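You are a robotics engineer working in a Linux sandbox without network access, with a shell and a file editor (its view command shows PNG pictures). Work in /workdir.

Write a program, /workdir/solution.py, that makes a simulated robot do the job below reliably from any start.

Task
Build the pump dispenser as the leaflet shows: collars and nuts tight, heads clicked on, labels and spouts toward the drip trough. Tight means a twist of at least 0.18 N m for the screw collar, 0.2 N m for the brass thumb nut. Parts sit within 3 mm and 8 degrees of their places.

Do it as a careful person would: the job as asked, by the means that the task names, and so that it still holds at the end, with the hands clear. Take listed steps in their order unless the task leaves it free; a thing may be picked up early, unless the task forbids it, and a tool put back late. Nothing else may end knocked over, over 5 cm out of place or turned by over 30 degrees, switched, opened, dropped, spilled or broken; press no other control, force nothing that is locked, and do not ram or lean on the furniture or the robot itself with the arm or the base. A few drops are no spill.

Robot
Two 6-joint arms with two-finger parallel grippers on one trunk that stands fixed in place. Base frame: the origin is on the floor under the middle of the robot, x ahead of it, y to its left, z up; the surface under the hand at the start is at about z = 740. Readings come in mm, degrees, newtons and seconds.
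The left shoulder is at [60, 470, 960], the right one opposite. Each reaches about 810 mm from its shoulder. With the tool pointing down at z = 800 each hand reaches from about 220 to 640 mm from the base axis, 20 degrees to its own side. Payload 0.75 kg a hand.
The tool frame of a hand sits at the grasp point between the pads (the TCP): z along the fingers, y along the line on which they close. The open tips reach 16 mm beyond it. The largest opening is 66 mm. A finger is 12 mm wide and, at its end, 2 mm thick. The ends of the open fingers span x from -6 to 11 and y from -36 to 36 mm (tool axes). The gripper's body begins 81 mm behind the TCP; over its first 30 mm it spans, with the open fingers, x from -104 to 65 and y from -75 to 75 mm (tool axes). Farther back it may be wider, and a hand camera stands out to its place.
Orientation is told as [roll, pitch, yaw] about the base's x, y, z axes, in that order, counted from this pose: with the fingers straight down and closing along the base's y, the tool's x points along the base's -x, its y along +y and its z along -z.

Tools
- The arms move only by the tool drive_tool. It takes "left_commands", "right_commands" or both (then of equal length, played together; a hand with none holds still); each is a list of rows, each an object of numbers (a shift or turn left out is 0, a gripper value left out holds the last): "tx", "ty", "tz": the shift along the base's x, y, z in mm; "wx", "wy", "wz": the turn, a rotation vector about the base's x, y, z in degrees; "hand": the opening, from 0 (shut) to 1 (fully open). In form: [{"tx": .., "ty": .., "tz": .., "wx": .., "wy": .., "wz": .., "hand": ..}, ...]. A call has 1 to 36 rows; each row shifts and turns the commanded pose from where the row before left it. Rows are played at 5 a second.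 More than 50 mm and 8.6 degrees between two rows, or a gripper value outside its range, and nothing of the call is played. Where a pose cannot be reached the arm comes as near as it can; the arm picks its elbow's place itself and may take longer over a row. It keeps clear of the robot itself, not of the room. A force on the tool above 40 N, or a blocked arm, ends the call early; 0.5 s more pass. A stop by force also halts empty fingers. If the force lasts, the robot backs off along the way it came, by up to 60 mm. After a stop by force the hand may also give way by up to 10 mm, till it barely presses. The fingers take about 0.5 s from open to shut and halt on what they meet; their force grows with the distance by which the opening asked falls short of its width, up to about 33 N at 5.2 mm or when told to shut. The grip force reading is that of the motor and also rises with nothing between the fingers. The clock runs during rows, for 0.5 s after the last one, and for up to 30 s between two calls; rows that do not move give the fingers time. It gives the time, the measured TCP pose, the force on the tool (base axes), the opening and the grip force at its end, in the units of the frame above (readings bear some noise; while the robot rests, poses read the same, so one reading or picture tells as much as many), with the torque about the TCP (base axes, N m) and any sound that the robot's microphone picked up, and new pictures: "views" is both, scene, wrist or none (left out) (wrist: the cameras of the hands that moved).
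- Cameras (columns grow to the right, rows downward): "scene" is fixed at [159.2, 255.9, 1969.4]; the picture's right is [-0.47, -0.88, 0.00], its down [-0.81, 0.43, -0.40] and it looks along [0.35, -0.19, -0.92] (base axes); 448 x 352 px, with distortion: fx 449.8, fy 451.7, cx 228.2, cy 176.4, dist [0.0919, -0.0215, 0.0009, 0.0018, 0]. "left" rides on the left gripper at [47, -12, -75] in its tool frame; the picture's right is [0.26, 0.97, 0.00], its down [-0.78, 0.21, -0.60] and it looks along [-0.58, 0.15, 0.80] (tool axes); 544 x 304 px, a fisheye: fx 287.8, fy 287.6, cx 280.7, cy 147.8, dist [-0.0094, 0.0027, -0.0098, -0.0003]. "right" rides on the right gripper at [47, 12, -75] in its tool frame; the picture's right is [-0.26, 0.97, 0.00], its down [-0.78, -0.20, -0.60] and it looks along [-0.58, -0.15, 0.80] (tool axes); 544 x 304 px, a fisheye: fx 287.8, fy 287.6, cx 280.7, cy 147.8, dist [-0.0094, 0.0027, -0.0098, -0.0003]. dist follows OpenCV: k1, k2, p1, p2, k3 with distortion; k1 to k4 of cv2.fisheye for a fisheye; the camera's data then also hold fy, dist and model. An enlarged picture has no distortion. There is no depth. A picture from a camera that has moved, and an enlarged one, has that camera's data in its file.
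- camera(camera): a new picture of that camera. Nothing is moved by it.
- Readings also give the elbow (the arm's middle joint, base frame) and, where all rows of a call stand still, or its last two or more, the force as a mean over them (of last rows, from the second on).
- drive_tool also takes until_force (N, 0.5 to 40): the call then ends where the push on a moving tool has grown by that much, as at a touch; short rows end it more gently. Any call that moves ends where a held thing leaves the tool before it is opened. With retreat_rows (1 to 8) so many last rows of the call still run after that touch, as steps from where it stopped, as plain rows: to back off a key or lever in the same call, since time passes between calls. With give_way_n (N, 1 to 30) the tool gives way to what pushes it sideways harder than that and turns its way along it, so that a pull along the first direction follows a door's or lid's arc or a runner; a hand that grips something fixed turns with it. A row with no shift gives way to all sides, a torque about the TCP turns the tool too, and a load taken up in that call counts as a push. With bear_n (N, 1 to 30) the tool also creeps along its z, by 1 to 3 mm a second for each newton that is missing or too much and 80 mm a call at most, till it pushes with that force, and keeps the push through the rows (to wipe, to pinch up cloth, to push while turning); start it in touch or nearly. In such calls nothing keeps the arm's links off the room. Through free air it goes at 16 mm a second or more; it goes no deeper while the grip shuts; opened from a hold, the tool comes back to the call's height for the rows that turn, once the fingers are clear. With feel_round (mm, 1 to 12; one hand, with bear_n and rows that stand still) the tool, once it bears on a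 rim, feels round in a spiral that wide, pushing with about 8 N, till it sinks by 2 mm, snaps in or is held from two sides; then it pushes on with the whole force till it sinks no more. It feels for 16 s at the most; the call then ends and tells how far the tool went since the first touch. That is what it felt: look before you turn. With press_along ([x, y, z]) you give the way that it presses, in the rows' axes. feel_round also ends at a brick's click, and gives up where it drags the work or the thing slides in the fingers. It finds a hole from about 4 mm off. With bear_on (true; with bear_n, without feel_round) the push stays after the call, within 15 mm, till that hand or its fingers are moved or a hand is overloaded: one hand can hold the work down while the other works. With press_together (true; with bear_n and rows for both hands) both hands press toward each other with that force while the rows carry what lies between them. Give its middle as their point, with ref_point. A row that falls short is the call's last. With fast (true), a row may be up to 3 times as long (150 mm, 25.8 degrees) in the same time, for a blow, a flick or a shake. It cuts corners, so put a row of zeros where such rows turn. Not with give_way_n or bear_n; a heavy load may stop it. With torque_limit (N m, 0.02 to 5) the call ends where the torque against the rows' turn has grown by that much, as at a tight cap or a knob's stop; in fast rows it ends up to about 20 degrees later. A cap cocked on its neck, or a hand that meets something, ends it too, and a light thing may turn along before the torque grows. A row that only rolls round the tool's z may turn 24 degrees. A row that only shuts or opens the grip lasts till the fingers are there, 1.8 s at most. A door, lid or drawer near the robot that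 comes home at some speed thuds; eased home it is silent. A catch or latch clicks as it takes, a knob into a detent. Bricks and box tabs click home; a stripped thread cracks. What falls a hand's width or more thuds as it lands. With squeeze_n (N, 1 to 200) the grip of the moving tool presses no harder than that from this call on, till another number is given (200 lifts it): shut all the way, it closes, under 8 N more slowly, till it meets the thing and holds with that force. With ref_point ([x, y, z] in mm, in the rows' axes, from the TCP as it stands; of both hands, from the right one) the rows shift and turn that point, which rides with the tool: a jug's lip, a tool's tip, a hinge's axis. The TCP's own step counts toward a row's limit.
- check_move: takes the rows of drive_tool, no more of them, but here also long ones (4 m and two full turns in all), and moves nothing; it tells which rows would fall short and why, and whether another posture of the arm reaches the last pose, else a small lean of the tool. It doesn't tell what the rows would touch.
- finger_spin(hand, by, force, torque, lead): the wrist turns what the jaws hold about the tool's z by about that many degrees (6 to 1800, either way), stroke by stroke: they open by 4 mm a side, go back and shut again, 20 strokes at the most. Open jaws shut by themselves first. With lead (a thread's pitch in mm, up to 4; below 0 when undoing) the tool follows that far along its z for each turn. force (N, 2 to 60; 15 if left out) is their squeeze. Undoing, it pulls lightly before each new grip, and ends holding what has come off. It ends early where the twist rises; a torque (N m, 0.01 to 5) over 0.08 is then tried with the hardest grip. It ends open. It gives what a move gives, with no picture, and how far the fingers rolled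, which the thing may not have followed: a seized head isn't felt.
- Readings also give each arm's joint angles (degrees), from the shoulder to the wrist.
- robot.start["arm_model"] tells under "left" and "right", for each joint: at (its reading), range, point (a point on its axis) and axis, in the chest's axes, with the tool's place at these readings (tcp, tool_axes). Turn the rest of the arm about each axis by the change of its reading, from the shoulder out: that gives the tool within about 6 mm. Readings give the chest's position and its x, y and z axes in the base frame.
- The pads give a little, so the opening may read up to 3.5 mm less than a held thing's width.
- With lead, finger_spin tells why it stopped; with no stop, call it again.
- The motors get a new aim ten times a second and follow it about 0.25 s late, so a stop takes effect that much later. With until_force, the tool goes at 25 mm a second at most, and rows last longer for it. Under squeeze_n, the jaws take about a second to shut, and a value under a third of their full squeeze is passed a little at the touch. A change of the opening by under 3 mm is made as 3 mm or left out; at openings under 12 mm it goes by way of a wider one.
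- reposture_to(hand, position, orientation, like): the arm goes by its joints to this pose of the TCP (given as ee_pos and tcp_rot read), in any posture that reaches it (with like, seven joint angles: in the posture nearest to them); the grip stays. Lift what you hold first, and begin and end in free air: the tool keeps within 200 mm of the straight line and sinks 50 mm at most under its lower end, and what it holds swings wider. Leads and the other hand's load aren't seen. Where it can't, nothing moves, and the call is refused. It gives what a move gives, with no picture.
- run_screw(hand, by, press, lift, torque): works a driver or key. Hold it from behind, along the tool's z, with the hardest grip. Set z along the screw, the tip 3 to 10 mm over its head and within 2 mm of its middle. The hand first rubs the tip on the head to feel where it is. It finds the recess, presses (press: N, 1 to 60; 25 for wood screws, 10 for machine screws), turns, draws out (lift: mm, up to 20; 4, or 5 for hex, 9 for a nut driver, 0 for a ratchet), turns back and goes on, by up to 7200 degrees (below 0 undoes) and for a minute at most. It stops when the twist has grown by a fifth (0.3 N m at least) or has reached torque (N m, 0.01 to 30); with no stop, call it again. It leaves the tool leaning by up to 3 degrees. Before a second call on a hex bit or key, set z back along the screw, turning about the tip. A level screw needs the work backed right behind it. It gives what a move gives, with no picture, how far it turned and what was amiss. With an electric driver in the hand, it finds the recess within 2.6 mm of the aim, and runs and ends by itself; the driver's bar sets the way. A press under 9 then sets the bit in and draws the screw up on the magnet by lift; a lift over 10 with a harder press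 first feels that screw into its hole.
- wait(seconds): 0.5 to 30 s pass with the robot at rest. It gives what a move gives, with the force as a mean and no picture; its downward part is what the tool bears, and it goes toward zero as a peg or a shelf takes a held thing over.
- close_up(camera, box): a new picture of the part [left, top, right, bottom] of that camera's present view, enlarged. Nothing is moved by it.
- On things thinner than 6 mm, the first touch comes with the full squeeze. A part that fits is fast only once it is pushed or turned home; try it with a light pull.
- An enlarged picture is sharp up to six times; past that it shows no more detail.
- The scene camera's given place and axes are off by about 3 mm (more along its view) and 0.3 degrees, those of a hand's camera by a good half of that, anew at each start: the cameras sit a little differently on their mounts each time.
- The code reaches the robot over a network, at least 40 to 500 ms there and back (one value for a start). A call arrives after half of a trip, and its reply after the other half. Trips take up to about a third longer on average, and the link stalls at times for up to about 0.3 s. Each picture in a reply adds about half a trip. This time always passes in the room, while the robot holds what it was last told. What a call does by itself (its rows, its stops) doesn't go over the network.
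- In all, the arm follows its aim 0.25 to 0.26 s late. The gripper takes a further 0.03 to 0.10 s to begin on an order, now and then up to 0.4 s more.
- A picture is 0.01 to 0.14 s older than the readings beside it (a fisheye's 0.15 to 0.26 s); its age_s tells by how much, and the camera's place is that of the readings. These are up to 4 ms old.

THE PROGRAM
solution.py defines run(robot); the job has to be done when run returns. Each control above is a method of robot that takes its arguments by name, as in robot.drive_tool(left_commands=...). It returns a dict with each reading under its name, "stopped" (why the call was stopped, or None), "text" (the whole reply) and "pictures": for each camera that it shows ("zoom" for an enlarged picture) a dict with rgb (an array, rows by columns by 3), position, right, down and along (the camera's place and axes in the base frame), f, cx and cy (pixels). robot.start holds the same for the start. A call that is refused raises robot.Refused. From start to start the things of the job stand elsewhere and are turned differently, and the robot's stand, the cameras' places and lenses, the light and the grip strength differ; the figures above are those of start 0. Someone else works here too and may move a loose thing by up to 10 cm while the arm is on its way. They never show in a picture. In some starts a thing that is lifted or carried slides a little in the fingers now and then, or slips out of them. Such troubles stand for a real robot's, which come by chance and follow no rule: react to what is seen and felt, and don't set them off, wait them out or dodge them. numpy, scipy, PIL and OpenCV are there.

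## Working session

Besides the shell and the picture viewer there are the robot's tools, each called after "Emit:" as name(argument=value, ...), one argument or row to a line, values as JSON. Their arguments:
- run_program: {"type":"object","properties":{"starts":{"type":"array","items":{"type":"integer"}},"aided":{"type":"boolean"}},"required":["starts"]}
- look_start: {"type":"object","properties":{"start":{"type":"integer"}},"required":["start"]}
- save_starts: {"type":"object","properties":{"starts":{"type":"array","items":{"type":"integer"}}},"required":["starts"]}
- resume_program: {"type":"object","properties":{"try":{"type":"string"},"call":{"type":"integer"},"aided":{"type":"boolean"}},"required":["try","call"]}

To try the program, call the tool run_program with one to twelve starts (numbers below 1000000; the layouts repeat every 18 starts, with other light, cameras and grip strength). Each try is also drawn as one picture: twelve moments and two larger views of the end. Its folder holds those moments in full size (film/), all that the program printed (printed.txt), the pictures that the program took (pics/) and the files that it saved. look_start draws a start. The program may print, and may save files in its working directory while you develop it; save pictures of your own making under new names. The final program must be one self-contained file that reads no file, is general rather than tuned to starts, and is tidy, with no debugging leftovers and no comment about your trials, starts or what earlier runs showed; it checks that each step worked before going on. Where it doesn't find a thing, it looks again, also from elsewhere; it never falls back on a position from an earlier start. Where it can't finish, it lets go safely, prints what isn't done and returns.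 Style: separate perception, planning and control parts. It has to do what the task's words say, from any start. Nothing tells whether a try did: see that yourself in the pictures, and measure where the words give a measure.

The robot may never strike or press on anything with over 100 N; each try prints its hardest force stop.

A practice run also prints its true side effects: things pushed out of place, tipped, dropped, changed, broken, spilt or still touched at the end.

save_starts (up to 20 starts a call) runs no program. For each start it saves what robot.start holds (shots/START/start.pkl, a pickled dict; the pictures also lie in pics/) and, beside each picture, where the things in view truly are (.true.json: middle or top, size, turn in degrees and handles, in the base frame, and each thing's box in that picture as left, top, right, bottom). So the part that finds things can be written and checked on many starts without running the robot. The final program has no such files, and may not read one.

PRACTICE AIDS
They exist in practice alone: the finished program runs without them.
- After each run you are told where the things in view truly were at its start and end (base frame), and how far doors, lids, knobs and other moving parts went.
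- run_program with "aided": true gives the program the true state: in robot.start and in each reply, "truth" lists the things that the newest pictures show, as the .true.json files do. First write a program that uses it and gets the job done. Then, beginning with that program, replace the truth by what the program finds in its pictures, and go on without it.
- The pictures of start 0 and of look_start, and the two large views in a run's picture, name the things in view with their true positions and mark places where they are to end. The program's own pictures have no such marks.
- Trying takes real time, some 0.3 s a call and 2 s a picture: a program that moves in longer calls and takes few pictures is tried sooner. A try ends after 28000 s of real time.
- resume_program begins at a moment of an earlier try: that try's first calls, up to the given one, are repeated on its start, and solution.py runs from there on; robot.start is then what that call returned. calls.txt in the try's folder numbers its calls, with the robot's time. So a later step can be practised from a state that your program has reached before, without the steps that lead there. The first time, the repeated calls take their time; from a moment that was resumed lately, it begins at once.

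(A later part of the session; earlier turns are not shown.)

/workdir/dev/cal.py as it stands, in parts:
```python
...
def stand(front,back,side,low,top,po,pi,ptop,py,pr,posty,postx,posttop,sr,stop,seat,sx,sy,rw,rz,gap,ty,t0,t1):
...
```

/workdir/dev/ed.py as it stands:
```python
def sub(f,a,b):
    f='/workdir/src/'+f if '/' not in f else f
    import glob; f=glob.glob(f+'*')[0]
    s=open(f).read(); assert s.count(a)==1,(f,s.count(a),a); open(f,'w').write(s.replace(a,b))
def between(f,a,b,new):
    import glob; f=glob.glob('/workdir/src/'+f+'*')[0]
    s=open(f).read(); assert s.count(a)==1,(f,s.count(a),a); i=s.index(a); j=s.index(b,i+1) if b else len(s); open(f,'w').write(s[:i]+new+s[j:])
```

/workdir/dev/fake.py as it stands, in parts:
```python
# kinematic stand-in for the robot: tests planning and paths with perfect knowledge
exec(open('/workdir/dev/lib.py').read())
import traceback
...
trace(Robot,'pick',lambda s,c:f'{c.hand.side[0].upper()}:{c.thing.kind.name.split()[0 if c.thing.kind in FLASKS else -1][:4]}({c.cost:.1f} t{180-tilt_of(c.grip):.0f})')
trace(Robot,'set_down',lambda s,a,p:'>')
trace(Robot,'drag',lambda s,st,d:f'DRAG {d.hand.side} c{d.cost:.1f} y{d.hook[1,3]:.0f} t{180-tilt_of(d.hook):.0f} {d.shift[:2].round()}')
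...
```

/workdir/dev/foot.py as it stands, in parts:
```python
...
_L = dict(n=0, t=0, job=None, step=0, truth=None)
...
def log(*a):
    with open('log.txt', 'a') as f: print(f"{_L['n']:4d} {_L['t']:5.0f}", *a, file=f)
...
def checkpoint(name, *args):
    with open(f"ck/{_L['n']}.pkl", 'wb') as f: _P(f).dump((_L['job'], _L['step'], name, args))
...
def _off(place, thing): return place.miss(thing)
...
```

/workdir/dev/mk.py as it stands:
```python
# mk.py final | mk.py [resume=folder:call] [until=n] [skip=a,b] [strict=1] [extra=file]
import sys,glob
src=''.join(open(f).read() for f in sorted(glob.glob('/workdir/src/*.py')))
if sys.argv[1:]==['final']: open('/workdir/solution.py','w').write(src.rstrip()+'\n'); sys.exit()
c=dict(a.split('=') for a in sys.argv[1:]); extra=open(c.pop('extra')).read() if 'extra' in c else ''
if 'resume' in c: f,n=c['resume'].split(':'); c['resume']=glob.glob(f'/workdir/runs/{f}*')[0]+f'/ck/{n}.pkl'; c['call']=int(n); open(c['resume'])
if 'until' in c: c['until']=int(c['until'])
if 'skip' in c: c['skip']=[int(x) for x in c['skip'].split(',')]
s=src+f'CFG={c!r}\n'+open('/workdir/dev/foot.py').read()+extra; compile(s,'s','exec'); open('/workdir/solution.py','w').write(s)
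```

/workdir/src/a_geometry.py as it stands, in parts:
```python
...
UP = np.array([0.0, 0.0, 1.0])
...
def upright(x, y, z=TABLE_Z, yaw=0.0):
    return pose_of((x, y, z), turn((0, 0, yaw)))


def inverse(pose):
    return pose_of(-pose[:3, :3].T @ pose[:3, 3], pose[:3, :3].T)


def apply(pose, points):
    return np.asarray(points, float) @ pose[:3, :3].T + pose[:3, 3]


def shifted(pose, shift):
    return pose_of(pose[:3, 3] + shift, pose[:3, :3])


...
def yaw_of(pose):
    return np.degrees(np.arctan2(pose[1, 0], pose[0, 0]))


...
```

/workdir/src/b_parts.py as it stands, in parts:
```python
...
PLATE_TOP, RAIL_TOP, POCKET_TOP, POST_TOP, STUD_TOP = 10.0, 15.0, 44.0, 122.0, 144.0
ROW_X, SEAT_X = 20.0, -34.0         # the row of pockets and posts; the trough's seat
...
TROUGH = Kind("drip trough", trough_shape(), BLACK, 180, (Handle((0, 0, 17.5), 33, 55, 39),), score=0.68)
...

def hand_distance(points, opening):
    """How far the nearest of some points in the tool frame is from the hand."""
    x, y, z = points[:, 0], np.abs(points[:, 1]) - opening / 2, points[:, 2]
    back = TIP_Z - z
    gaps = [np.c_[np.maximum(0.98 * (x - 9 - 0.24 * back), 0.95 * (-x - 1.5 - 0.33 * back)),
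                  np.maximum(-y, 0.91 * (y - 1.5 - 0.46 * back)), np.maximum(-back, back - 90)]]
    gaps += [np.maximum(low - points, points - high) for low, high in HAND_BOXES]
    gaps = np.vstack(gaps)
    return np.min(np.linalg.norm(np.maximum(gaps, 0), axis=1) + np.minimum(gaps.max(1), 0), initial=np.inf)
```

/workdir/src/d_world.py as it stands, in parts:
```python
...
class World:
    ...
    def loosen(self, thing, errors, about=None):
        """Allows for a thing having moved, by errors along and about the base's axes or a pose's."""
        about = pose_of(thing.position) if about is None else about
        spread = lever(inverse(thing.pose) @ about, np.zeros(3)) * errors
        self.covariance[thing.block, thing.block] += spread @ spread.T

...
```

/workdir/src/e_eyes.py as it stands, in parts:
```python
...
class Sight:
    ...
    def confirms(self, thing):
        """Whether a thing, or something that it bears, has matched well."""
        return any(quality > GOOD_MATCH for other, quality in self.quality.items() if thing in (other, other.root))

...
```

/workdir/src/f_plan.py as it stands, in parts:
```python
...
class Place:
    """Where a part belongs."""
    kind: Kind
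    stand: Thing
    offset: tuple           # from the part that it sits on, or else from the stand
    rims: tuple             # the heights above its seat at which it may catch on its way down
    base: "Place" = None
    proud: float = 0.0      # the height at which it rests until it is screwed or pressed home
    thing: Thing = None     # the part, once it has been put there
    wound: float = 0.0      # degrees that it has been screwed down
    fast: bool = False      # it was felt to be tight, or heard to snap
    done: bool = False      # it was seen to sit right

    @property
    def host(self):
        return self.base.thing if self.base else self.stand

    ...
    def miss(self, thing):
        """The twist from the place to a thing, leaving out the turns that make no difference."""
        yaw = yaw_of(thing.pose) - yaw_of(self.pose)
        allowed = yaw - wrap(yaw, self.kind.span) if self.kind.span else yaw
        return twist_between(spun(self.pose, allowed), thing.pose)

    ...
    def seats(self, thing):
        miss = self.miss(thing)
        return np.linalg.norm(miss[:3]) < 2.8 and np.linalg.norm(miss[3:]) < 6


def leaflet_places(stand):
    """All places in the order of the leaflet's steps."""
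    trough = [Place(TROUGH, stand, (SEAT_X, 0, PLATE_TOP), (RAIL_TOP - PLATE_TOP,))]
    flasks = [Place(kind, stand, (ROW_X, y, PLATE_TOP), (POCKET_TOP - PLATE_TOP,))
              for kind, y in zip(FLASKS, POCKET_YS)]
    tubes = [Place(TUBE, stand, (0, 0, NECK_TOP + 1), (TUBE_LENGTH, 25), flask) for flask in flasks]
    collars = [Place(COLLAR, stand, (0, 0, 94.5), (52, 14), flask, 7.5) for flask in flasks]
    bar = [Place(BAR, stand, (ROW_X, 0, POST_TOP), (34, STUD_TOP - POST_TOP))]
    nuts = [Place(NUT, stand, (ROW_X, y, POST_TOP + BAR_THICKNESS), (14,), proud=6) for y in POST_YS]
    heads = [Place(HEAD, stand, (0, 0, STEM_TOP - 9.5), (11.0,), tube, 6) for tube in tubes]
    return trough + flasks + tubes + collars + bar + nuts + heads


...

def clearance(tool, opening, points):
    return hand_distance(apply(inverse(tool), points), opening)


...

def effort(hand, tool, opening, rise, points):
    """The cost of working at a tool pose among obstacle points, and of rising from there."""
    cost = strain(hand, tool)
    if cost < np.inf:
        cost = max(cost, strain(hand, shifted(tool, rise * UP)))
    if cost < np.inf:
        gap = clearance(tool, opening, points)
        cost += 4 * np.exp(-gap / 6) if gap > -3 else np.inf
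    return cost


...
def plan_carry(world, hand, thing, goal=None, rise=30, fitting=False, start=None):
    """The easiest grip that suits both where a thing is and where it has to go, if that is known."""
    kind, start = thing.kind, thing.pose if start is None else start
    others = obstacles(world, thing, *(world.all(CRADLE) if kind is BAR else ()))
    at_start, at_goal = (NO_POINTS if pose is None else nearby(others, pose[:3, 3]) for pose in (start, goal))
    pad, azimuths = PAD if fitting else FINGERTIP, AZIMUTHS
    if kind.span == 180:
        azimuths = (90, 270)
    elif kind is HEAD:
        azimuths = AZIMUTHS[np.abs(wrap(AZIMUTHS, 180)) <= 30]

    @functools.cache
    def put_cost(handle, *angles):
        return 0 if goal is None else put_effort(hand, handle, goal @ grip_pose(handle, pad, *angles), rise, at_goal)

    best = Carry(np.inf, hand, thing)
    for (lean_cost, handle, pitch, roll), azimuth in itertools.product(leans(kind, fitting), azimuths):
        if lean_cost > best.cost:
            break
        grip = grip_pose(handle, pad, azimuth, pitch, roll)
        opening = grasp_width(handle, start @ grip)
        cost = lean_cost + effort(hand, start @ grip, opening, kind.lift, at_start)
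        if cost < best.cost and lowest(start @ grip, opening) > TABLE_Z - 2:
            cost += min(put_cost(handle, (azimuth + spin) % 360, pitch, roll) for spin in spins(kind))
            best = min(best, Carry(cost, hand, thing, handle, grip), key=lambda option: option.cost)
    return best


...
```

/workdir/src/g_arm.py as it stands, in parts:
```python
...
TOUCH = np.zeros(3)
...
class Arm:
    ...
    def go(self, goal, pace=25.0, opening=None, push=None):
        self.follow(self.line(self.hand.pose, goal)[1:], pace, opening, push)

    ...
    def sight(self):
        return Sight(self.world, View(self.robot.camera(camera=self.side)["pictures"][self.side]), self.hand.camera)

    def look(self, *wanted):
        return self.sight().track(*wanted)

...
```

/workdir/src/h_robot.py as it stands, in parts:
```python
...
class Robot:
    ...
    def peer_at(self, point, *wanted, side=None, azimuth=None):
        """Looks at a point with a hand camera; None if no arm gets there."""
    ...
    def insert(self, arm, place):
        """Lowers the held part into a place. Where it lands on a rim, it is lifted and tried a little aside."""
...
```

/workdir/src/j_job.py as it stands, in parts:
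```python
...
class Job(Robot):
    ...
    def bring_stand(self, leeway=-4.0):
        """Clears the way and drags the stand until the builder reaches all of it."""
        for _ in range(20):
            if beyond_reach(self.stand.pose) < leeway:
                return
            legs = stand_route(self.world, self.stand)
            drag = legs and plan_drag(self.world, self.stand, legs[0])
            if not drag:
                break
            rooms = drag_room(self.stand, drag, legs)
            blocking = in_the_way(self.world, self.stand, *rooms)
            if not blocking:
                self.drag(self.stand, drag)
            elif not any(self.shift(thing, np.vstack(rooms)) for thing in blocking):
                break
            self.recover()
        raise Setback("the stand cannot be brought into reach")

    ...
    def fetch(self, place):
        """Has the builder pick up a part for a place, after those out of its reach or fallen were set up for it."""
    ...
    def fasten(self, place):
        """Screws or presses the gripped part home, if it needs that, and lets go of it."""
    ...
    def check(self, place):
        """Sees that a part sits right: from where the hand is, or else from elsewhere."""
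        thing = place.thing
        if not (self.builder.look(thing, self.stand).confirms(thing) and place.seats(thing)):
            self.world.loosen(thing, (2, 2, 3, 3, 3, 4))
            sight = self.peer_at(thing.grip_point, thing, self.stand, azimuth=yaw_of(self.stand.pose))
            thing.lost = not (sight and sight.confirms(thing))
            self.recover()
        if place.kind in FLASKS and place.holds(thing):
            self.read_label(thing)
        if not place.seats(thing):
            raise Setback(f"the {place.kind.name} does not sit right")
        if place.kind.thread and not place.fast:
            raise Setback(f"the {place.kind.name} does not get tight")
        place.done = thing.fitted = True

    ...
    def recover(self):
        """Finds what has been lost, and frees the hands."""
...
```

```bash
cd /workdir && cat > /tmp/e.py <<'EOF'
import sys; sys.path.insert(0,'/workdir/dev')
from ed import *
sub('b','''def hand_distance(points, opening):
    """How far the nearest of some points in the tool frame is from the hand."""''','''def hand_distance(points, opening, stroke):
    """How far the nearest of some points in the tool frame is from the hand, as each finger closes by a stroke."""''')
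sub('b','np.maximum(-y, 0.91','np.maximum(-y - stroke, 0.91')
sub('f','''def clearance(tool, opening, points):
    return hand_distance(apply(inverse(tool), points), opening)''','''def clearance(tool, opening, points, stroke=0.0):
    return hand_distance(apply(inverse(tool), points), opening, stroke)''')
sub('f','def effort(hand, tool, opening, rise, points):','def effort(hand, tool, opening, rise, points, stroke=0.0):')
sub('f','gap = clearance(tool, opening, points)','gap = clearance(tool, opening, points, stroke)')
sub('f','effort(hand, start @ grip, opening, kind.lift, at_start)','effort(hand, start @ grip, opening, kind.lift, at_start, (opening - handle.width) / 2)')
EOF
python /tmp/e.py
cat > dev/x7.py <<'EOF'
_rub = rub_in
def _T():
    T = {t['name']: t for t in _L['truth']}; a, b = T['drip trough'], T['dispenser stand']
    return apply(inverse(upright(*b['centre'][:2], yaw=b['yaw'] + 90)), a['centre'])[:2] - (SEAT_X, 0), a['foot_top_z'], a['tilt'], b['centre'][:2]
def _ins(s, arm, p):
    global next_aim, rub_in
    for off, rub in (((0, 0), 1), ((-2.5, 0), 1), ((0, 3), 1), ((-2.5, -3), 1), ((2.5, 3), 1), ((0, -3.5), 0), ((0, 3.5), 0), ((-3, 0), 0), ((0, 0), 1)):
        next_aim = lambda m: np.array(off); rub_in = _rub if rub else lambda *a: 0
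        p.rims = (9,); t = arm.hand.held
        s.insert(arm, p); p.rims = (5,); arm.go(shifted(arm.hand.pose, (-2 - _off(p, t)[2]) * UP), 6, push=TOUCH); log('RES in ', off, rub, _off(p, t), *_T())
        s.fasten(p); s.world.loosen(t, (2, 2, 3, 3, 3, 4)); checkpoint(None); log('RES ck')
        arm.look(t, s.stand); log('RES out', _off(p, t), *_T())
        for az in (90, -90):
            r = s.peer_at(t.grip_point, t, s.stand, azimuth=yaw_of(s.stand.pose) + az); log('RES side', bool(r), _off(p, t))
        for k in range(3):
            try: s.recover(); s.fetch(p); break
            except Setback: pass
Job._ins = _ins
EOF
python dev/mk.py resume=023_start87:115 until=2 strict=1 extra=dev/x7.py
sed -i "s/trace(Robot,'set_down',lambda s,a,p:'>')/trace(Robot,'set_down',lambda s,a,p:'>' if not isinstance(p,tuple) or p[0][0,3]>320 else f'x{p[0][0,3]:.0f}')/" dev/fake.py
(OMP_NUM_THREADS=1 nohup python dev/fake.py $(seq 0 17) > /tmp/f1.txt 2>&1 &) ; : > /tmp/f2.txt
```

```text
(no output)
```

Emit:
resume_program(
  try="023_start87",
  call=115,
  aided=true,
)

```text
start 87: the program ran to its end; ended at 357 s after 94 calls; force stops 0; side effects: ds drip is still touched; picture: runs/028_start87/film.png
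truly, at the start (base frame, mm): dispenser stand middle [580.0, 83.0, 812.0], turned -90.0 degrees; drip trough middle [462.0, 54.0, 749.0], turned -106.0 degrees; shampoo flask middle [381.0, 250.0, 793.0], turned -71.0 degrees; dip tube middle [558.0, 380.0, 821.0], turned -98.0 degrees; conditioner flask middle [431.0, 319.0, 793.0], turned -101.0 degrees; dip tube middle [550.0, 320.0, 821.0], turned -98.0 degrees; body wash flask middle [400.0, 429.0, 793.0], turned -85.0 degrees; dip tube middle [541.0, 261.0, 821.0], turned -98.0 degrees; locking bar middle [714.0, -240.0, 762.0], turned -67.0 degrees; screw collar middle [330.0, -43.0, 748.0], turned -84.0 degrees; pump head middle [526.0, -157.0, 751.0], turned -81.0 degrees; screw collar middle [362.0, -136.0, 748.0], turned -110.0 degrees; pump head middle [435.0, -146.0, 751.0], turned -63.0 degrees; screw collar middle [434.0, -264.0, 748.0], turned -119.0 degrees; pump head middle [572.0, -216.0, 751.0], turned -77.0 degrees; brass thumb nut middle [580.0, -323.0, 747.0], turned -115.0 degrees
truly, at the end (base frame, mm): dispenser stand middle [387.0, 157.0, 812.0], turned -98.0 degrees; drip trough middle [495.0, 106.0, 771.0], turned -99.0 degrees; shampoo flask middle [529.0, 499.0, 793.0], turned -69.0 degrees; dip tube middle [558.0, 380.0, 821.0], turned -98.0 degrees; conditioner flask middle [369.0, 558.0, 793.0], turned -102.0 degrees; dip tube middle [550.0, 320.0, 821.0], turned -98.0 degrees; body wash flask middle [400.0, 429.0, 793.0], turned -85.0 degrees; dip tube middle [541.0, 261.0, 821.0], turned -98.0 degrees; locking bar middle [714.0, -240.0, 762.0], turned -67.0 degrees; screw collar middle [265.0, -31.0, 748.0], turned -118.0 degrees; pump head middle [526.0, -157.0, 751.0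], turned -81.0 degrees; screw collar middle [362.0, -136.0, 748.0], turned -110.0 degrees; pump head middle [435.0, -146.0, 751.0], turned -63.0 degrees; screw collar middle [434.0, -264.0, 748.0], turned -119.0 degrees; pump head middle [572.0, -216.0, 751.0], turned -77.0 degrees; brass thumb nut middle [580.0, -323.0, 747.0], turned -115.0 degrees
FAILED Setback('the drip trough cannot be put in as it is held')
```

```bash
cd /workdir; cat runs/028*/log.txt | cut -c1-150 | head -130
```

```text
 115     0 resumed; drift [np.float64(0.05), np.float64(0.04)]
 115     0 STEP 2 ck
 115     0 INSERT troug ck
 116   207   move l 120 err [ 0.2 -0.5 -1.   0.1  0.2 -0.3]  
 117   207   look 0.5s  troug 0.92 d0.6/0.3 stand 0.82 d1.8/0.3 | col92
 118   210   move l 31 touch err [ 0.4  0.1  0.5 -0.1 -0.   0.1] [1.8, 0.0, 2.2] tw -0.10
 119   210   look 0.1s  troug 0.88 d0.1/0.1 stand 0.81 d0.3/0.4 | 
 119   210   miss [ 0.3 -0.1 13.4 -0.3 -0.4  0.2] T 763 y-98 t0
 120   212   move l 11 touch err [-0.  -1.2  2.  -0.3  0.  -0.2] [-4.5, 4.0, 1.8] tw 0.11
 120   212   miss [-0.  -1.4  2.9 -0.3  0.  -0.2] T 751 y-98 t1
 121   213   move l 0 touch err [-0.2  0.1  4.6  0.1  0.  -0. ] [-4.5, 4.3, 9.4] tw 0.17
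 121   213 RES in  (0, 0) 1 [-0.  -0.2  3.  -0.1  0.1 -0.2] [ 1.9 -2. ] [750.0, 773.0] 2 [386.0, 158.0]
 121   213 FINISH troug ck [-0.  -0.2  3. ]
 121   213   miss [-0.  -0.2  3.  -0.1  0.1 -0.2] T 750 y-98 t2
 122   219   move l 3 touch err [-0.2  1.9  0.3  0.  -0.2  0.1] [-3.9, 6.4, 6.9] tw -0.02
 123   220   move l 0 touch err [ 0.2 -0.1  0.1 -0.  -0.  -0. ] [2.7, -2.1, -0.3] tw 0.02
 124   221   opening 39 38.7 0.1
 125   223   move l 21 err [-0.3  0.3 -0.4 -0.1  0.   0.1]  
 125   223 RES ck
 126   223   look 1.1s  troug 0.87 d5.3/1.7 stand 0.84 d0.4/0.1 | 
 126   223 RES out [ 0.   4.1  0.8 -1.5  1.1 -0.4] [0.6 0.4] [750.0, 768.0] 0 [386.0, 158.0]
 127   228   move l 174 err [ 0.6  0.2 -0.1 -0.2  0.3 -0.1]  
 128   230   move l 1 err [-0.4 -0.   0.5  0.1 -0.1  0.1]  
 129   230   look 0.4s  troug 0.84 d1.6/0.4 stand 0.77 d1.3/0.2 | sha58 bod85 con74
 129   230 RES side True [-0.   3.6 -0.  -1.9  1.1 -0.3]
 130   234   move l 213 err [ 0.9 -0.5  1.5  0.1 -0.3  0.2]  
 131   234   look 0.8s  troug 0.93 d0.8/0.4 stand 0.81 d1.0/0.4 | rac73 tub66 tub71 hea86 hea87 hea85
 131   234 RES side True [-0.   3.2 -0.  -1.6  1.1 -0.2]
 131   234 PICK left troug [352. 167. 750.] cost 5.6 tilt 25
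 132   238   move l 111 err [-0.8  0.8  2.7 -0.1  0.  -0. ]  
 133   240   move l 139 err [-0.9  1.6 -2.1  0.5  0.1 -0.1]  
 134   240   look 0.6s  troug 0.83 d1.3/0.7 | sta76 col84 col83 hea72 hea80 hea85
 135   243   move l 20 err [-2.2  1.8 -1.9  0.1  0.4 -0.1]  
 136   243   look 0.1s  troug 0.78 d0.1/0.3 | sta72 col88 hea77 hea90
 137   245   move l 2 err [-0.1  1.  -1.4 -0.   0.1 -0. ]  
 138   245   look 0.1s  troug 0.80 d0.2/0.1 | sta74 col89 hea76 hea90
 139   247   move l 14 err [-0.9 -0.1 -0.7  0.1  0.2 -0. ]  
 140   247   look 0.1s  troug 0.80 d0.3/0.0 | sta74 hea82
 141   249   opening 0 35.1 31.4
 142   251   move l 26 err [-0.1 -0.5  0.5 -0.1 -0.3 -0.3]  
 143   255   move l 159 err [1.3 3.7 0.4 0.1 0.1 0.5]  
 144   255   look 0.5s  troug 0.89 d4.5/2.3 | 
 145   258   move l 18 touch err [ 1.  -4.8  3.7 -0.5 -0.4 -0.3] [2.9, -3.1, 9.4] tw 0.07
 146   260   opening 39 38.7 0.2
 147   262   move l 24 err [-2.9 -2.2 -3.  -0.3  0.4 -0.1]  
 148   262   look 0.4s  troug 0.77 d2.3/0.3 | sta67 hea89 hea88
 148   262 SETDOWN [493.8 103.8] 
 148   262 PICK left troug [494. 104. 740.] cost 6.4 tilt 0
 149   265   move l 142 err [-2.4 -1.2  2.2  0.  -0.4 -0.2]  
 150   268   move l 136 err [ 0.5 -1.5 -0.3 -0.1  0.2 -0.1]  
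 151   268   look 0.4s  troug 0.95 d1.0/0.1 | sta77 hea88
 152   270   move l 23 err [-0.   0.4 -2.1  0.1  0.2  0. ]  
 153   270   look 0.1s  troug 0.96 d0.4/0.0 | 
 154   272   move l 5 err [ 0.  -0.6  1.2 -0.   0.1  0. ]  
 155   272   look 0.0s  troug 0.96 d0.4/0.0 | 
 156   274   opening 0 31.8 30.6
 157   276   move l 21 err [ 0.2  0.1 -4.2  0.3  0.3 -0. ]  
 157   276 INSERT troug ck
 158   280   move l 160 err [-1.9 -2.1  0.8 -0.4 -0.3 -0.3]  
 159   280   look 0.4s  troug 0.85 d0.3/0.2 stand 0.81 d0.3/0.4 | col93
 160   283   move l 35 touch err [-1.2  5.  -2.3  0.6  0.6  0.3] [-5.7, 4.3, 1.8] tw 0.10
 161   283   look 0.1s  troug 0.95 d0.3/0.2 stand 0.78 d0.7/0.3 | 
 162   284   move l 4 err [ 1.4  2.8 -0.3  0.2  0.1  0.3]  
 163   284   look 0.0s  troug 0.95 d0.0/0.0 stand 0.80 d0.5/0.1 | 
 164   286   move l 3 err [0.  0.2 0.1 0.  0.2 0.3]  
 165   286   look 0.0s  troug 0.95 d0.1/0.0 stand 0.81 d0.1/0.0 | 
 165   286   miss [-2.5  0.2 13.1 -0.   0.1  0.2] T 763 y-98 t0
 166   288   move l 8 touch err [0.1 0.7 3.7 0.1 0.1 0.1] [-2.3, 3.2, 9.6] tw 0.09
 166   288   miss [-2.4  0.7  4.7  0.1  0.1  0.1] T 755 y-98 t0
 167   290   move l 0 touch err [ 0.2 -0.1  6.6 -0.1  0.  -0. ] [-2.1, 3.8, 13.7] tw -0.01
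 167   290 RES in  (-2.5, 0) 1 [-0.5  0.1  4.7  0.  -0.   0.1] [-1.5  1.1] [755.0, 773.0] 0 [387.0, 157.0]
 167   290 FINISH troug ck [-0.5  0.1  4.7]
 167   290   miss [-0.5  0.1  4.7  0.  -0.   0.1] T 755 y-98 t0
 168   295   move l 5 touch err [ 1.3  0.7 -0.4  0.   0.  -0.1] [-3.2, 4.2, 4.4] tw -0.16
 169   297   move l 0 touch err [-0.   0.   0.2  0.1  0.   0. ] [-0.6, -0.5, -0.8] tw 0.04
 170   298   opening 39 38.4 0.0
 171   300   move l 25 err [ 0.6 -0.1  0.2  0.3  0.3  0. ]  
 171   300 RES ck
 172   300   look 1.2s  troug 0.96 d4.4/1.9 stand 0.84 d0.4/0.1 | 
 172   300 RES out [-1.1  2.   0.8  0.2  1.8 -0. ] [-0.5  1.2] [750.0, 768.0] 0 [387.0, 157.0]
 173   305   move l 175 err [ 0.9  0.4  0.9 -0.   0.2  0.1]  
 174   306   move l 2 err [ 0.5 -1.2  0.5 -0.2 -0.1 -0.1]  
 175   306   look 0.5s  troug 0.94 d1.4/0.5 stand 0.81 d1.0/0.1 | sha60 bod85 con71
 175   306 RES side True [-0.9  1.8  0.1 -0.2  1.9 -0.1]
 176   311   move l 215 err [ 1.3 -0.5  2.7 -0.3 -0.5 -0.2]  
 177   311   look 0.7s  troug 0.92 d0.4/0.2 stand 0.80 d0.6/0.3 | rac74 tub67 tub71 hea88 hea90 hea86
 177   311 RES side True [-0.9  1.6  0.1 -0.1  1.8 -0.1]
 177   311 PICK left troug [351. 166. 750.] cost 5.6 tilt 25
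 178   315   move l 114 err [-0.2 -1.6  1.7 -0.1 -0.3  0.2]  
 179   317   move l 138 err [-0.1  0.5 -1.5  0.1 -0.2  0.2]  
 180   317   look 0.6s  troug 0.82 d0.9/0.3 | sta74 col84 col85 hea81 hea87
 181   320   move l 19 err [-1.8  2.9 -1.1  0.1  0.1 -0.1]  
 182   320   look 0.1s  troug 0.78 d0.3/0.1 | sta72 col90 hea82 hea90
 183   322   move l 1 err [-2.   2.  -1.4  0.   0.4 -0.1]  
 184   322   look 0.1s  troug 0.76 d0.2/0.1 | sta72 col90 hea81 hea91
 185   323   move l 2 err [-0.5  1.7 -0.7  0.1  0.4  0.4]  
 186   323   look 0.1s  troug 0.79 d0.3/0.1 | sta72 col89 hea77 hea90
 187   325   move l 3 err [ 0.5 -0.7  1.  -0.1 -0.2 -0.1]  
 188   325   look 0.1s  troug 0.82 d0.2/0.1 | sta73 col89 hea80 hea91
 189   327   move l 13 err [-1.5  1.2  0.  -0.   0.  -0. ]  
 190   327   look 0.0s  troug 0.79 d0.3/0.1 | sta72
 191   329   move l 2 err [ 0.2  1.9 -0.7  0.2 -0.   0.2]  
 192   329   look 0.1s  troug 0.76 d0.2/0.1 | sta74
 193   330   opening 0 34.8 31.1
 194   332   move l 25 err [ 0.3 -0.5 -0.4 -0.   0.1 -0.1]  
 195   336   move l 158 err [ 0.5  1.5  1.  -0.1  0.1 -0.2]  
 196   336   look 0.6s  troug 0.90 d4.2/2.7 | 
 197   339   move l 17 touch err [ 0.3 -1.5  3.9 -0.3 -0.  -0.1] [0.0, 0.5, 4.3] tw -0.03
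 198   340   opening 39 38.7 0.1
 199   342   move l 25 err [-1.7 -1.  -1.5 -0.  -0.  -0.2]  
 200   342   look 0.5s  troug 0.80 d3.0/0.1 | sta73 hea88 hea86
 200   342 SETDOWN [495.1 108.3] 
 200   342 PICK left troug [495. 108. 741.] cost 6.4 tilt 0
 201   346   move l 137 err [-1.  -0.3 -0.3 -0.2 -0.2  0. ]  
 202   348   move l 134 err [-1.3  0.4 -0.7  0.2  0.3  0.1]  
 203   348   look 0.5s  troug 0.96 d1.0/0.1 | sta76 col82 hea88
 204   351   move l 20 err [-0.9  0.9 -0.3  0.2  0.5  0.1]  
 205   351   look 0.1s  troug 0.96 d0.6/0.1 | 
 206   353   move l 7 err [ 0.4 -0.9  1.2 -0.1  0.  -0.1]  
 207   353   look 0.1s  troug 0.96 d0.2/0.1 | 
 208   355   opening 0 31.8 31.2
 209   357   move l 22 err [ 0.1  0.6 -2.8  0.4  0.3 -0. ]  
 209   357 INSERT troug ck
 209   357 SETBACK the drip trough cannot be put in as it is held
 209   357 GAVE UP
 209   357 END left [-0.6 -0.1  0.4  0.2  1.2  0.   0.   0.3 -1.  -0.9  0.1  0. ] right [ 0.5 -0.1 -0.1  0.1 -0.9 -1.3  0.  -0.2 -0.2  0.  -0.1  0. ]
```

```bash
cd /workdir && cat dev/ov; dev/ov 028 2 816 126 p126 129 131
```

```text
#!/usr/bin/env python
# ov run cols W n.. : montage of overlays (nearest at or before call n); fN = film moment; pN = N-th last raw picture
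import sys,glob,os,subprocess
d=sorted(glob.glob(f'/workdir/runs/{sys.argv[1]}*'))[-1]; o=sorted(glob.glob(d+'/ov/*.jpg'),key=lambda f:int(os.path.basename(f)[:-4])); fs=[]
for a in sys.argv[4:]:
    if a[0]=='f': fs.append(sorted(glob.glob(d+'/film/*'))[int(a[1:])])
    elif a[0]=='p': fs.append(sorted(glob.glob(d+'/pics/*.png'))[-int(a[1:])])
    else: fs.append([f for f in o if int(os.path.basename(f)[:-4])<=int(a)][-1])
W=int(sys.argv[3]); os.path.exists('/workdir/view/a.png') and os.remove('/workdir/view/a.png'); subprocess.run(['python','/workdir/dev/m2.py','/workdir/view/a.png',sys.argv[2],str(W),str(W*304//544),*fs])Traceback (most recent call last):
  File "/workdir/dev/ov", line 7, in <module>
    elif a[0]=='p': fs.append(sorted(glob.glob(d+'/pics/*.png'))[-int(a[1:])])
                              ~~~~~~~~~~~~~~~~~~~~~~~~~~~~~~~~~~^^^^^^^^^^^^^
IndexError: list index out of range
```

View /workdir/view/a.png

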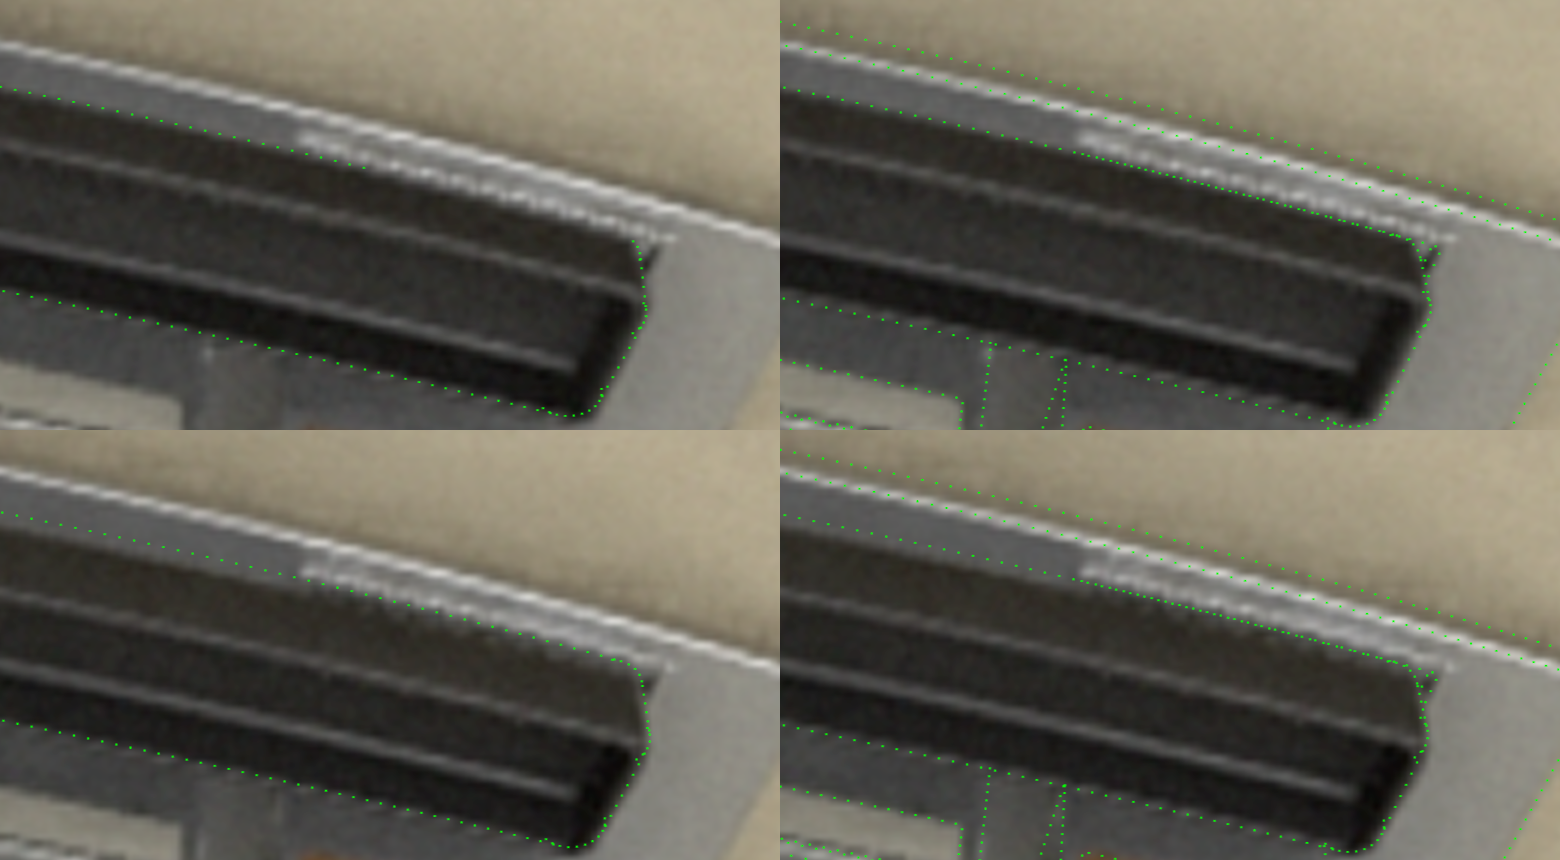

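```bash
cd /workdir && dev/ov 028 2 760 126 172 129 131
```

```text
(no output)
```

View /workdir/view/a.png

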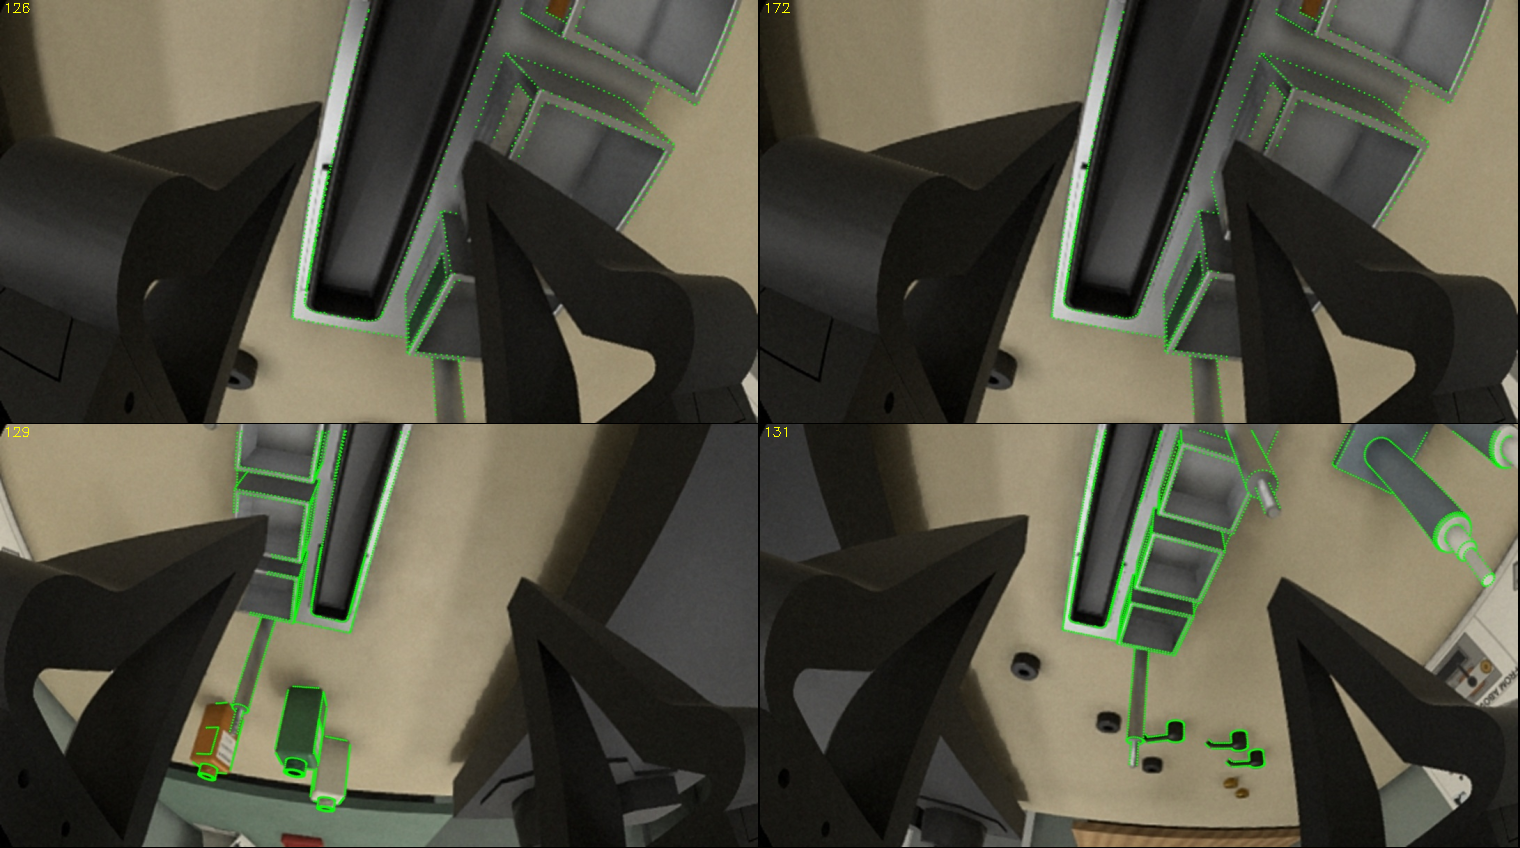

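```bash
cd /workdir && cat > /tmp/e.py <<'EOF'
import sys; sys.path.insert(0,'/workdir/dev')
from ed import *
sub('f','if gap > -3 else','if gap > -5 else')
sub('f','''    thing: Thing = None     # the part, once''','''    leeway: tuple = (2.8, 2.8, 2.8)     # how far off a part that sits right may be seen
    sides: tuple = (0,)     # the azimuths on the stand along which to check on it
    thing: Thing = None     # the part, once''')
sub('f','np.linalg.norm(miss[:3]) < 2.8 and','np.linalg.norm(miss[:3] / self.leeway) < 1 and')
sub('f','(RAIL_TOP - PLATE_TOP,))]','(RAIL_TOP - PLATE_TOP,), leeway=(8, 8, 1.4), sides=(90, -90))]')
between('j','        if not (self.builder.look(thing, self.stand).confirms','            self.recover()','''        if not (self.builder.look(thing, self.stand).confirms(thing) and place.seats(thing)) or place.kind is TROUGH:
            self.world.loosen(thing, (2, 2, 3, 3, 3, 4))
            sights = [self.peer_at(thing.grip_point, thing, self.stand, azimuth=yaw_of(self.stand.pose) + side)
                      for side in place.sides]
            thing.lost = not any(sight and sight.confirms(thing) for sight in sights)
''')
EOF
python /tmp/e.py
cat > dev/x7.py <<'EOF'
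_rub = rub_in
def _T():
    T = {t['name']: t for t in _L['truth']}; a, b = T['drip trough'], T['dispenser stand']
    return apply(inverse(upright(*b['centre'][:2], yaw=b['yaw'] + 90)), a['centre'])[:2] - (SEAT_X, 0), a['foot_top_z'], a['tilt'], b['centre'][:2]
def _ins(s, arm, p):
    global next_aim, rub_in
    for off, rub in (((0, -4), 0), ((0, 3), 1), ((-3.5, 0), 0), ((-2.5, -3), 1), ((0, 4), 0), ((2.5, 3), 1), ((-3.5, 3), 0), ((0, -3), 1)):
        next_aim = lambda m: np.array(off); rub_in = _rub if rub else lambda *a: 0
        p.rims = (9,); t = arm.hand.held
        s.insert(arm, p); p.rims = (5,); arm.go(shifted(arm.hand.pose, (-2 - _off(p, t)[2]) * UP), 6, push=TOUCH); log('RES in ', off, rub, _off(p, t), *_T())
        s.fasten(p)
        try: s.check(p); ok = 1
        except Setback: ok = 0
        log('RES out', ok, _off(p, t), *_T())
        for k in range(3):
            try: s.recover(); s.fetch(p); break
            except Setback: pass
Job._ins = _ins
EOF
python dev/mk.py resume=023_start87:115 until=2 strict=1 extra=dev/x7.py
```

```text
(no output)
```

Emit:
resume_program(
  try="023_start87",
  call=115,
  aided=true,
)

```text
start 87: the program ran to its end; ended at 500 s after 184 calls; force stops 0; side effects: none; picture: runs/029_start87/film.png
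truly, at the start (base frame, mm): dispenser stand middle [580.0, 83.0, 812.0], turned -90.0 degrees; drip trough middle [462.0, 54.0, 749.0], turned -106.0 degrees; shampoo flask middle [381.0, 250.0, 793.0], turned -71.0 degrees; dip tube middle [558.0, 380.0, 821.0], turned -98.0 degrees; conditioner flask middle [431.0, 319.0, 793.0], turned -101.0 degrees; dip tube middle [550.0, 320.0, 821.0], turned -98.0 degrees; body wash flask middle [400.0, 429.0, 793.0], turned -85.0 degrees; dip tube middle [541.0, 261.0, 821.0], turned -98.0 degrees; locking bar middle [714.0, -240.0, 762.0], turned -67.0 degrees; screw collar middle [330.0, -43.0, 748.0], turned -84.0 degrees; pump head middle [526.0, -157.0, 751.0], turned -81.0 degrees; screw collar middle [362.0, -136.0, 748.0], turned -110.0 degrees; pump head middle [435.0, -146.0, 751.0], turned -63.0 degrees; screw collar middle [434.0, -264.0, 748.0], turned -119.0 degrees; pump head middle [572.0, -216.0, 751.0], turned -77.0 degrees; brass thumb nut middle [580.0, -323.0, 747.0], turned -115.0 degrees
truly, at the end (base frame, mm): dispenser stand middle [387.0, 157.0, 812.0], turned -98.0 degrees; drip trough middle [358.0, 163.0, 762.0], turned 81.0 degrees; shampoo flask middle [529.0, 499.0, 793.0], turned -69.0 degrees; dip tube middle [558.0, 380.0, 821.0], turned -98.0 degrees; conditioner flask middle [369.0, 558.0, 793.0], turned -102.0 degrees; dip tube middle [550.0, 320.0, 821.0], turned -98.0 degrees; body wash flask middle [400.0, 429.0, 793.0], turned -85.0 degrees; dip tube middle [541.0, 261.0, 821.0], turned -98.0 degrees; locking bar middle [714.0, -240.0, 762.0], turned -67.0 degrees; screw collar middle [265.0, -31.0, 748.0], turned -118.0 degrees; pump head middle [526.0, -157.0, 751.0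], turned -81.0 degrees; screw collar middle [362.0, -136.0, 748.0], turned -110.0 degrees; pump head middle [435.0, -146.0, 751.0], turned -63.0 degrees; screw collar middle [434.0, -264.0, 748.0], turned -119.0 degrees; pump head middle [572.0, -216.0, 751.0], turned -77.0 degrees; brass thumb nut middle [580.0, -323.0, 747.0], turned -115.0 degrees
FAILED AttributeError("'NoneType' object has no attribute 'local'")
```

```bash
cd /workdir; grep 'RES\|PICK\|SETB\|opening 0\|  >' runs/029*/log.txt | cut -c1-150; sed -n '3,$p' dev/fk | tail -1 > /tmp/show.sh; bash /tmp/show.sh
```

```text
 121   213 RES in  (0, -4) 0 [-0.1 -0.8  3.2 -0.2  0.   0.1] [ 2.6 -6. ] [750.0, 773.0] 2 [386.0, 158.0]
 127   222 SETBACK the drip trough does not sit right
 127   222 RES out 0 [-1.9 -2.7  2.1 -4.2  1.1 -2.3] [ 2.5 -5.4] [750.0, 773.0] 2 [386.0, 158.0]
 127   222 PICK left troug [350. 161. 752.] cost 13.8 tilt 0
 139   238   opening 0 31.8 31.4
 146   251 RES in  (0, 3) 1 [ 0.1  0.4  2.4 -0.1 -0.2  0.1] [1.3 2.5] [750.0, 773.0] 2 [386.0, 158.0]
 154   266 SETBACK the drip trough does not sit right
 154   266 RES out 0 [-1.2  1.  -1.2  2.   9.4  0.7] [0.6 0.4] [750.0, 768.0] 0 [386.0, 158.0]
 154   266 PICK left troug [350. 165. 749.] cost 10.1 tilt 25
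 164   281   opening 0 33.9 31.5
 171   293 PICK left troug [496. 109. 740.] cost 6.4 tilt 0
 181   307   opening 0 31.8 31.0
 188   320 RES in  (-3.5, 0) 0 [-0.6 -0.   4.9 -0.1 -0.2  0.1] [-1.2 -0.9] [755.0, 773.0] 0 [386.0, 158.0]
 194   329 SETBACK the drip trough does not sit right
 194   329 RES out 0 [-2.7  0.2  1.8 -0.4  7.5 -0.9] [ 0.8 -0.6] [750.0, 773.0] 9 [386.0, 158.0]
 194   329 PICK left troug [349. 164. 752.] cost 6.9 tilt 25
 202   342   opening 0 34.8 30.8
 209   354 PICK left troug [498. 108. 740.] cost 6.4 tilt 0
 217   367   opening 0 31.8 31.0
 228   382 RES in  (-2.5, -3) 1 [-0.4 -0.7  4.7 -0.1 -0.1  0.1] [ 0.3 -4.7] [755.0, 773.0] 0 [386.0, 158.0]
 236   398 SETBACK the drip trough does not sit right
 236   398 RES out 0 [-0.6 -0.7 -1.1  0.2  7.2 -0.2] [ 0.8 -0.6] [750.0, 768.0] 0 [387.0, 157.0]
 236   398 PICK left troug [351. 163. 749.] cost 8.7 tilt 25
 244   411   opening 0 34.5 31.4
 251   423 PICK left troug [496. 108. 740.] cost 6.4 tilt 0
 259   436   opening 0 31.8 30.9
 266   449 RES in  (0, 4) 0 [ 0.1  0.6  2.  -0.1 -0.1 -0.2] [1.1 4.5] [750.0, 773.0] 2 [387.0, 157.0]
 272   458 SETBACK the drip trough does not sit right
 272   458 RES out 0 [-0.2  2.   1.7  5.2 -2.   3.1] [2.  4.6] [750.0, 773.0] 2 [387.0, 157.0]
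 272   458 PICK left troug [351. 166. 752.] cost 13.3 tilt 0
 284   474   opening 0 31.8 30.5
 291   485 RES in  (2.5, 3) 1 [ 0.9  0.5  4.5  0.1 -0.   0.1] [5.2 4. ] [755.0, 773.0] 0 [387.0, 157.0]
 299   500 SETBACK the drip trough does not sit right
 299   500 RES out 0 [ 3.8  0.8 -0.   1.3  7.4 -0.1] [4.4 1.9] [750.0, 773.0] 9 [387.0, 157.0]
 299   500 SETBACK no drip trough can be taken to its place
 299   500 SETBACK no drip trough can be taken to its place
 299   500 SETBACK no drip trough can be taken to its place
    s.insert(arm, p); p.rims = (5,); arm.go(shifted(arm.hand.pose, (-2 - _off(p, t)[2]) * UP), 6, push=TOUCH); log('RES in ', off, rub, _off(p, t), *_

 0 DRAG left c4.9 y-3 t24 [-115. 199.] L:trou(6.4) ! ['stand -0.1'] ! ['stand -3.9', 'stand -2.1'] L:tube(4.3 t20) L:tube(4.5 t28) L:tube(4.7 t36) sim 874s 
 1 DRAG left c7.4 y-0 t40 [-107. 78.] DRAG left c2.0 y-0 t0 [-41. 57.] L:trou(6.4) ! ['stand -0.1'] ! ['stand -3.9', 'stand -2.0'] L:tube(3.0) L:tube(3.3) L:tube(4.2 t20) x315 x315 sim 863s 
 2 DRAG left c2.6 y-3 t8 [-111. 100.] L:trou(6.4) ! ['stand -0.1'] ! ['stand -4.1', 'stand -2.3'] L:tube(4.0 t20) L:tube(4.2 t20) L:tube(4.4 t28) x305 x305 sim 822s 
 3 DRAG left c4.2 y-1 t24 [-141. 127.] L:trou(6.4) ! ['stand -0.1'] ! ['stand -3.9', 'stand -2.1'] L:tube(4.3 t20) L:tube(4.5 t28) L:tube(4.7 t28) sim 836s 
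 4 DRAG left c6.4 y-1 t40 [-118. 162.] L:trou(6.4) ! ['stand -0.1'] ! ['stand -4.6', 'stand -1.9'] L:tube(3.1) L:tube(3.1) L:tube(3.1) sim 843s 
 5 DRAG left c4.7 y-3 t24 [-48. 225.] L:trou(6.4) ! ['stand -0.1'] ! ['stand -3.8', 'stand -2.0'] L:tube(4.4 t28) L:tube(4.6 t36) L:tube(5.1 t36) R:head(4.3 t46) sim 809s 
 6 DRAG left c5.0 y-3 t24 [-147. 163.] L:trou(6.5) ! ['stand -0.1'] ! ['stand -4.1', 'stand -2.3'] L:tube(3.0) L:tube(3.1) L:tube(4.0 t20) sim 865s 
 7 x315 DRAG right c5.0 y1 t32 [-60. 0.] DRAG right c8.0 y2 t16 [-26. 80.] DRAG left c2.1 y-4 t8 [ 0. 150.] L:trou(6.4) ! ['stand -0.1'] ! ['stand -3.8', 'stand -2.0'] L:tube(4.5 t28) L:tube(4.8 t36) L:tube(5.2 t44) x315 x305 sim 911s 
 8 DRAG left c9.8 y-2 t40 [-39. 68.] DRAG left c3.4 y-3 t16 [-94. 129.] ! ['tube rack -13.8'] L:trou(3.2 t26) L:trou(6.4) ! ['stand -0.1'] ! ['stand -3.9', 'stand -2.0'] L:tube(4.2 t20) L:tube(4.2 t20) L:tube(4.4 t28) sim 880s 
 9 DRAG left c2.9 y-3 t16 [-127. 141.] L:trou(6.4) ! ['stand -0.1'] ! ['stand -4.2', 'stand -2.4'] L:tube(3.1) L:tube(4.2 t20) sim 803s 
 10 DRAG left c4.2 y-0 t32 [-183. 81.] L:trou(6.5) ! ['stand -0.0'] ! ['stand -3.9', 'stand -2.1'] L:tube(3.0) L:tube(3.1) L:tube(4.0 t10) x275 R:bar(3.1 t25) x315 x275 x285 R:head(5.6) L:head(3.0 t12) sim 874s 
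 11 x315 DRAG left c4.5 y-0 t32 [-120. 0.]
```

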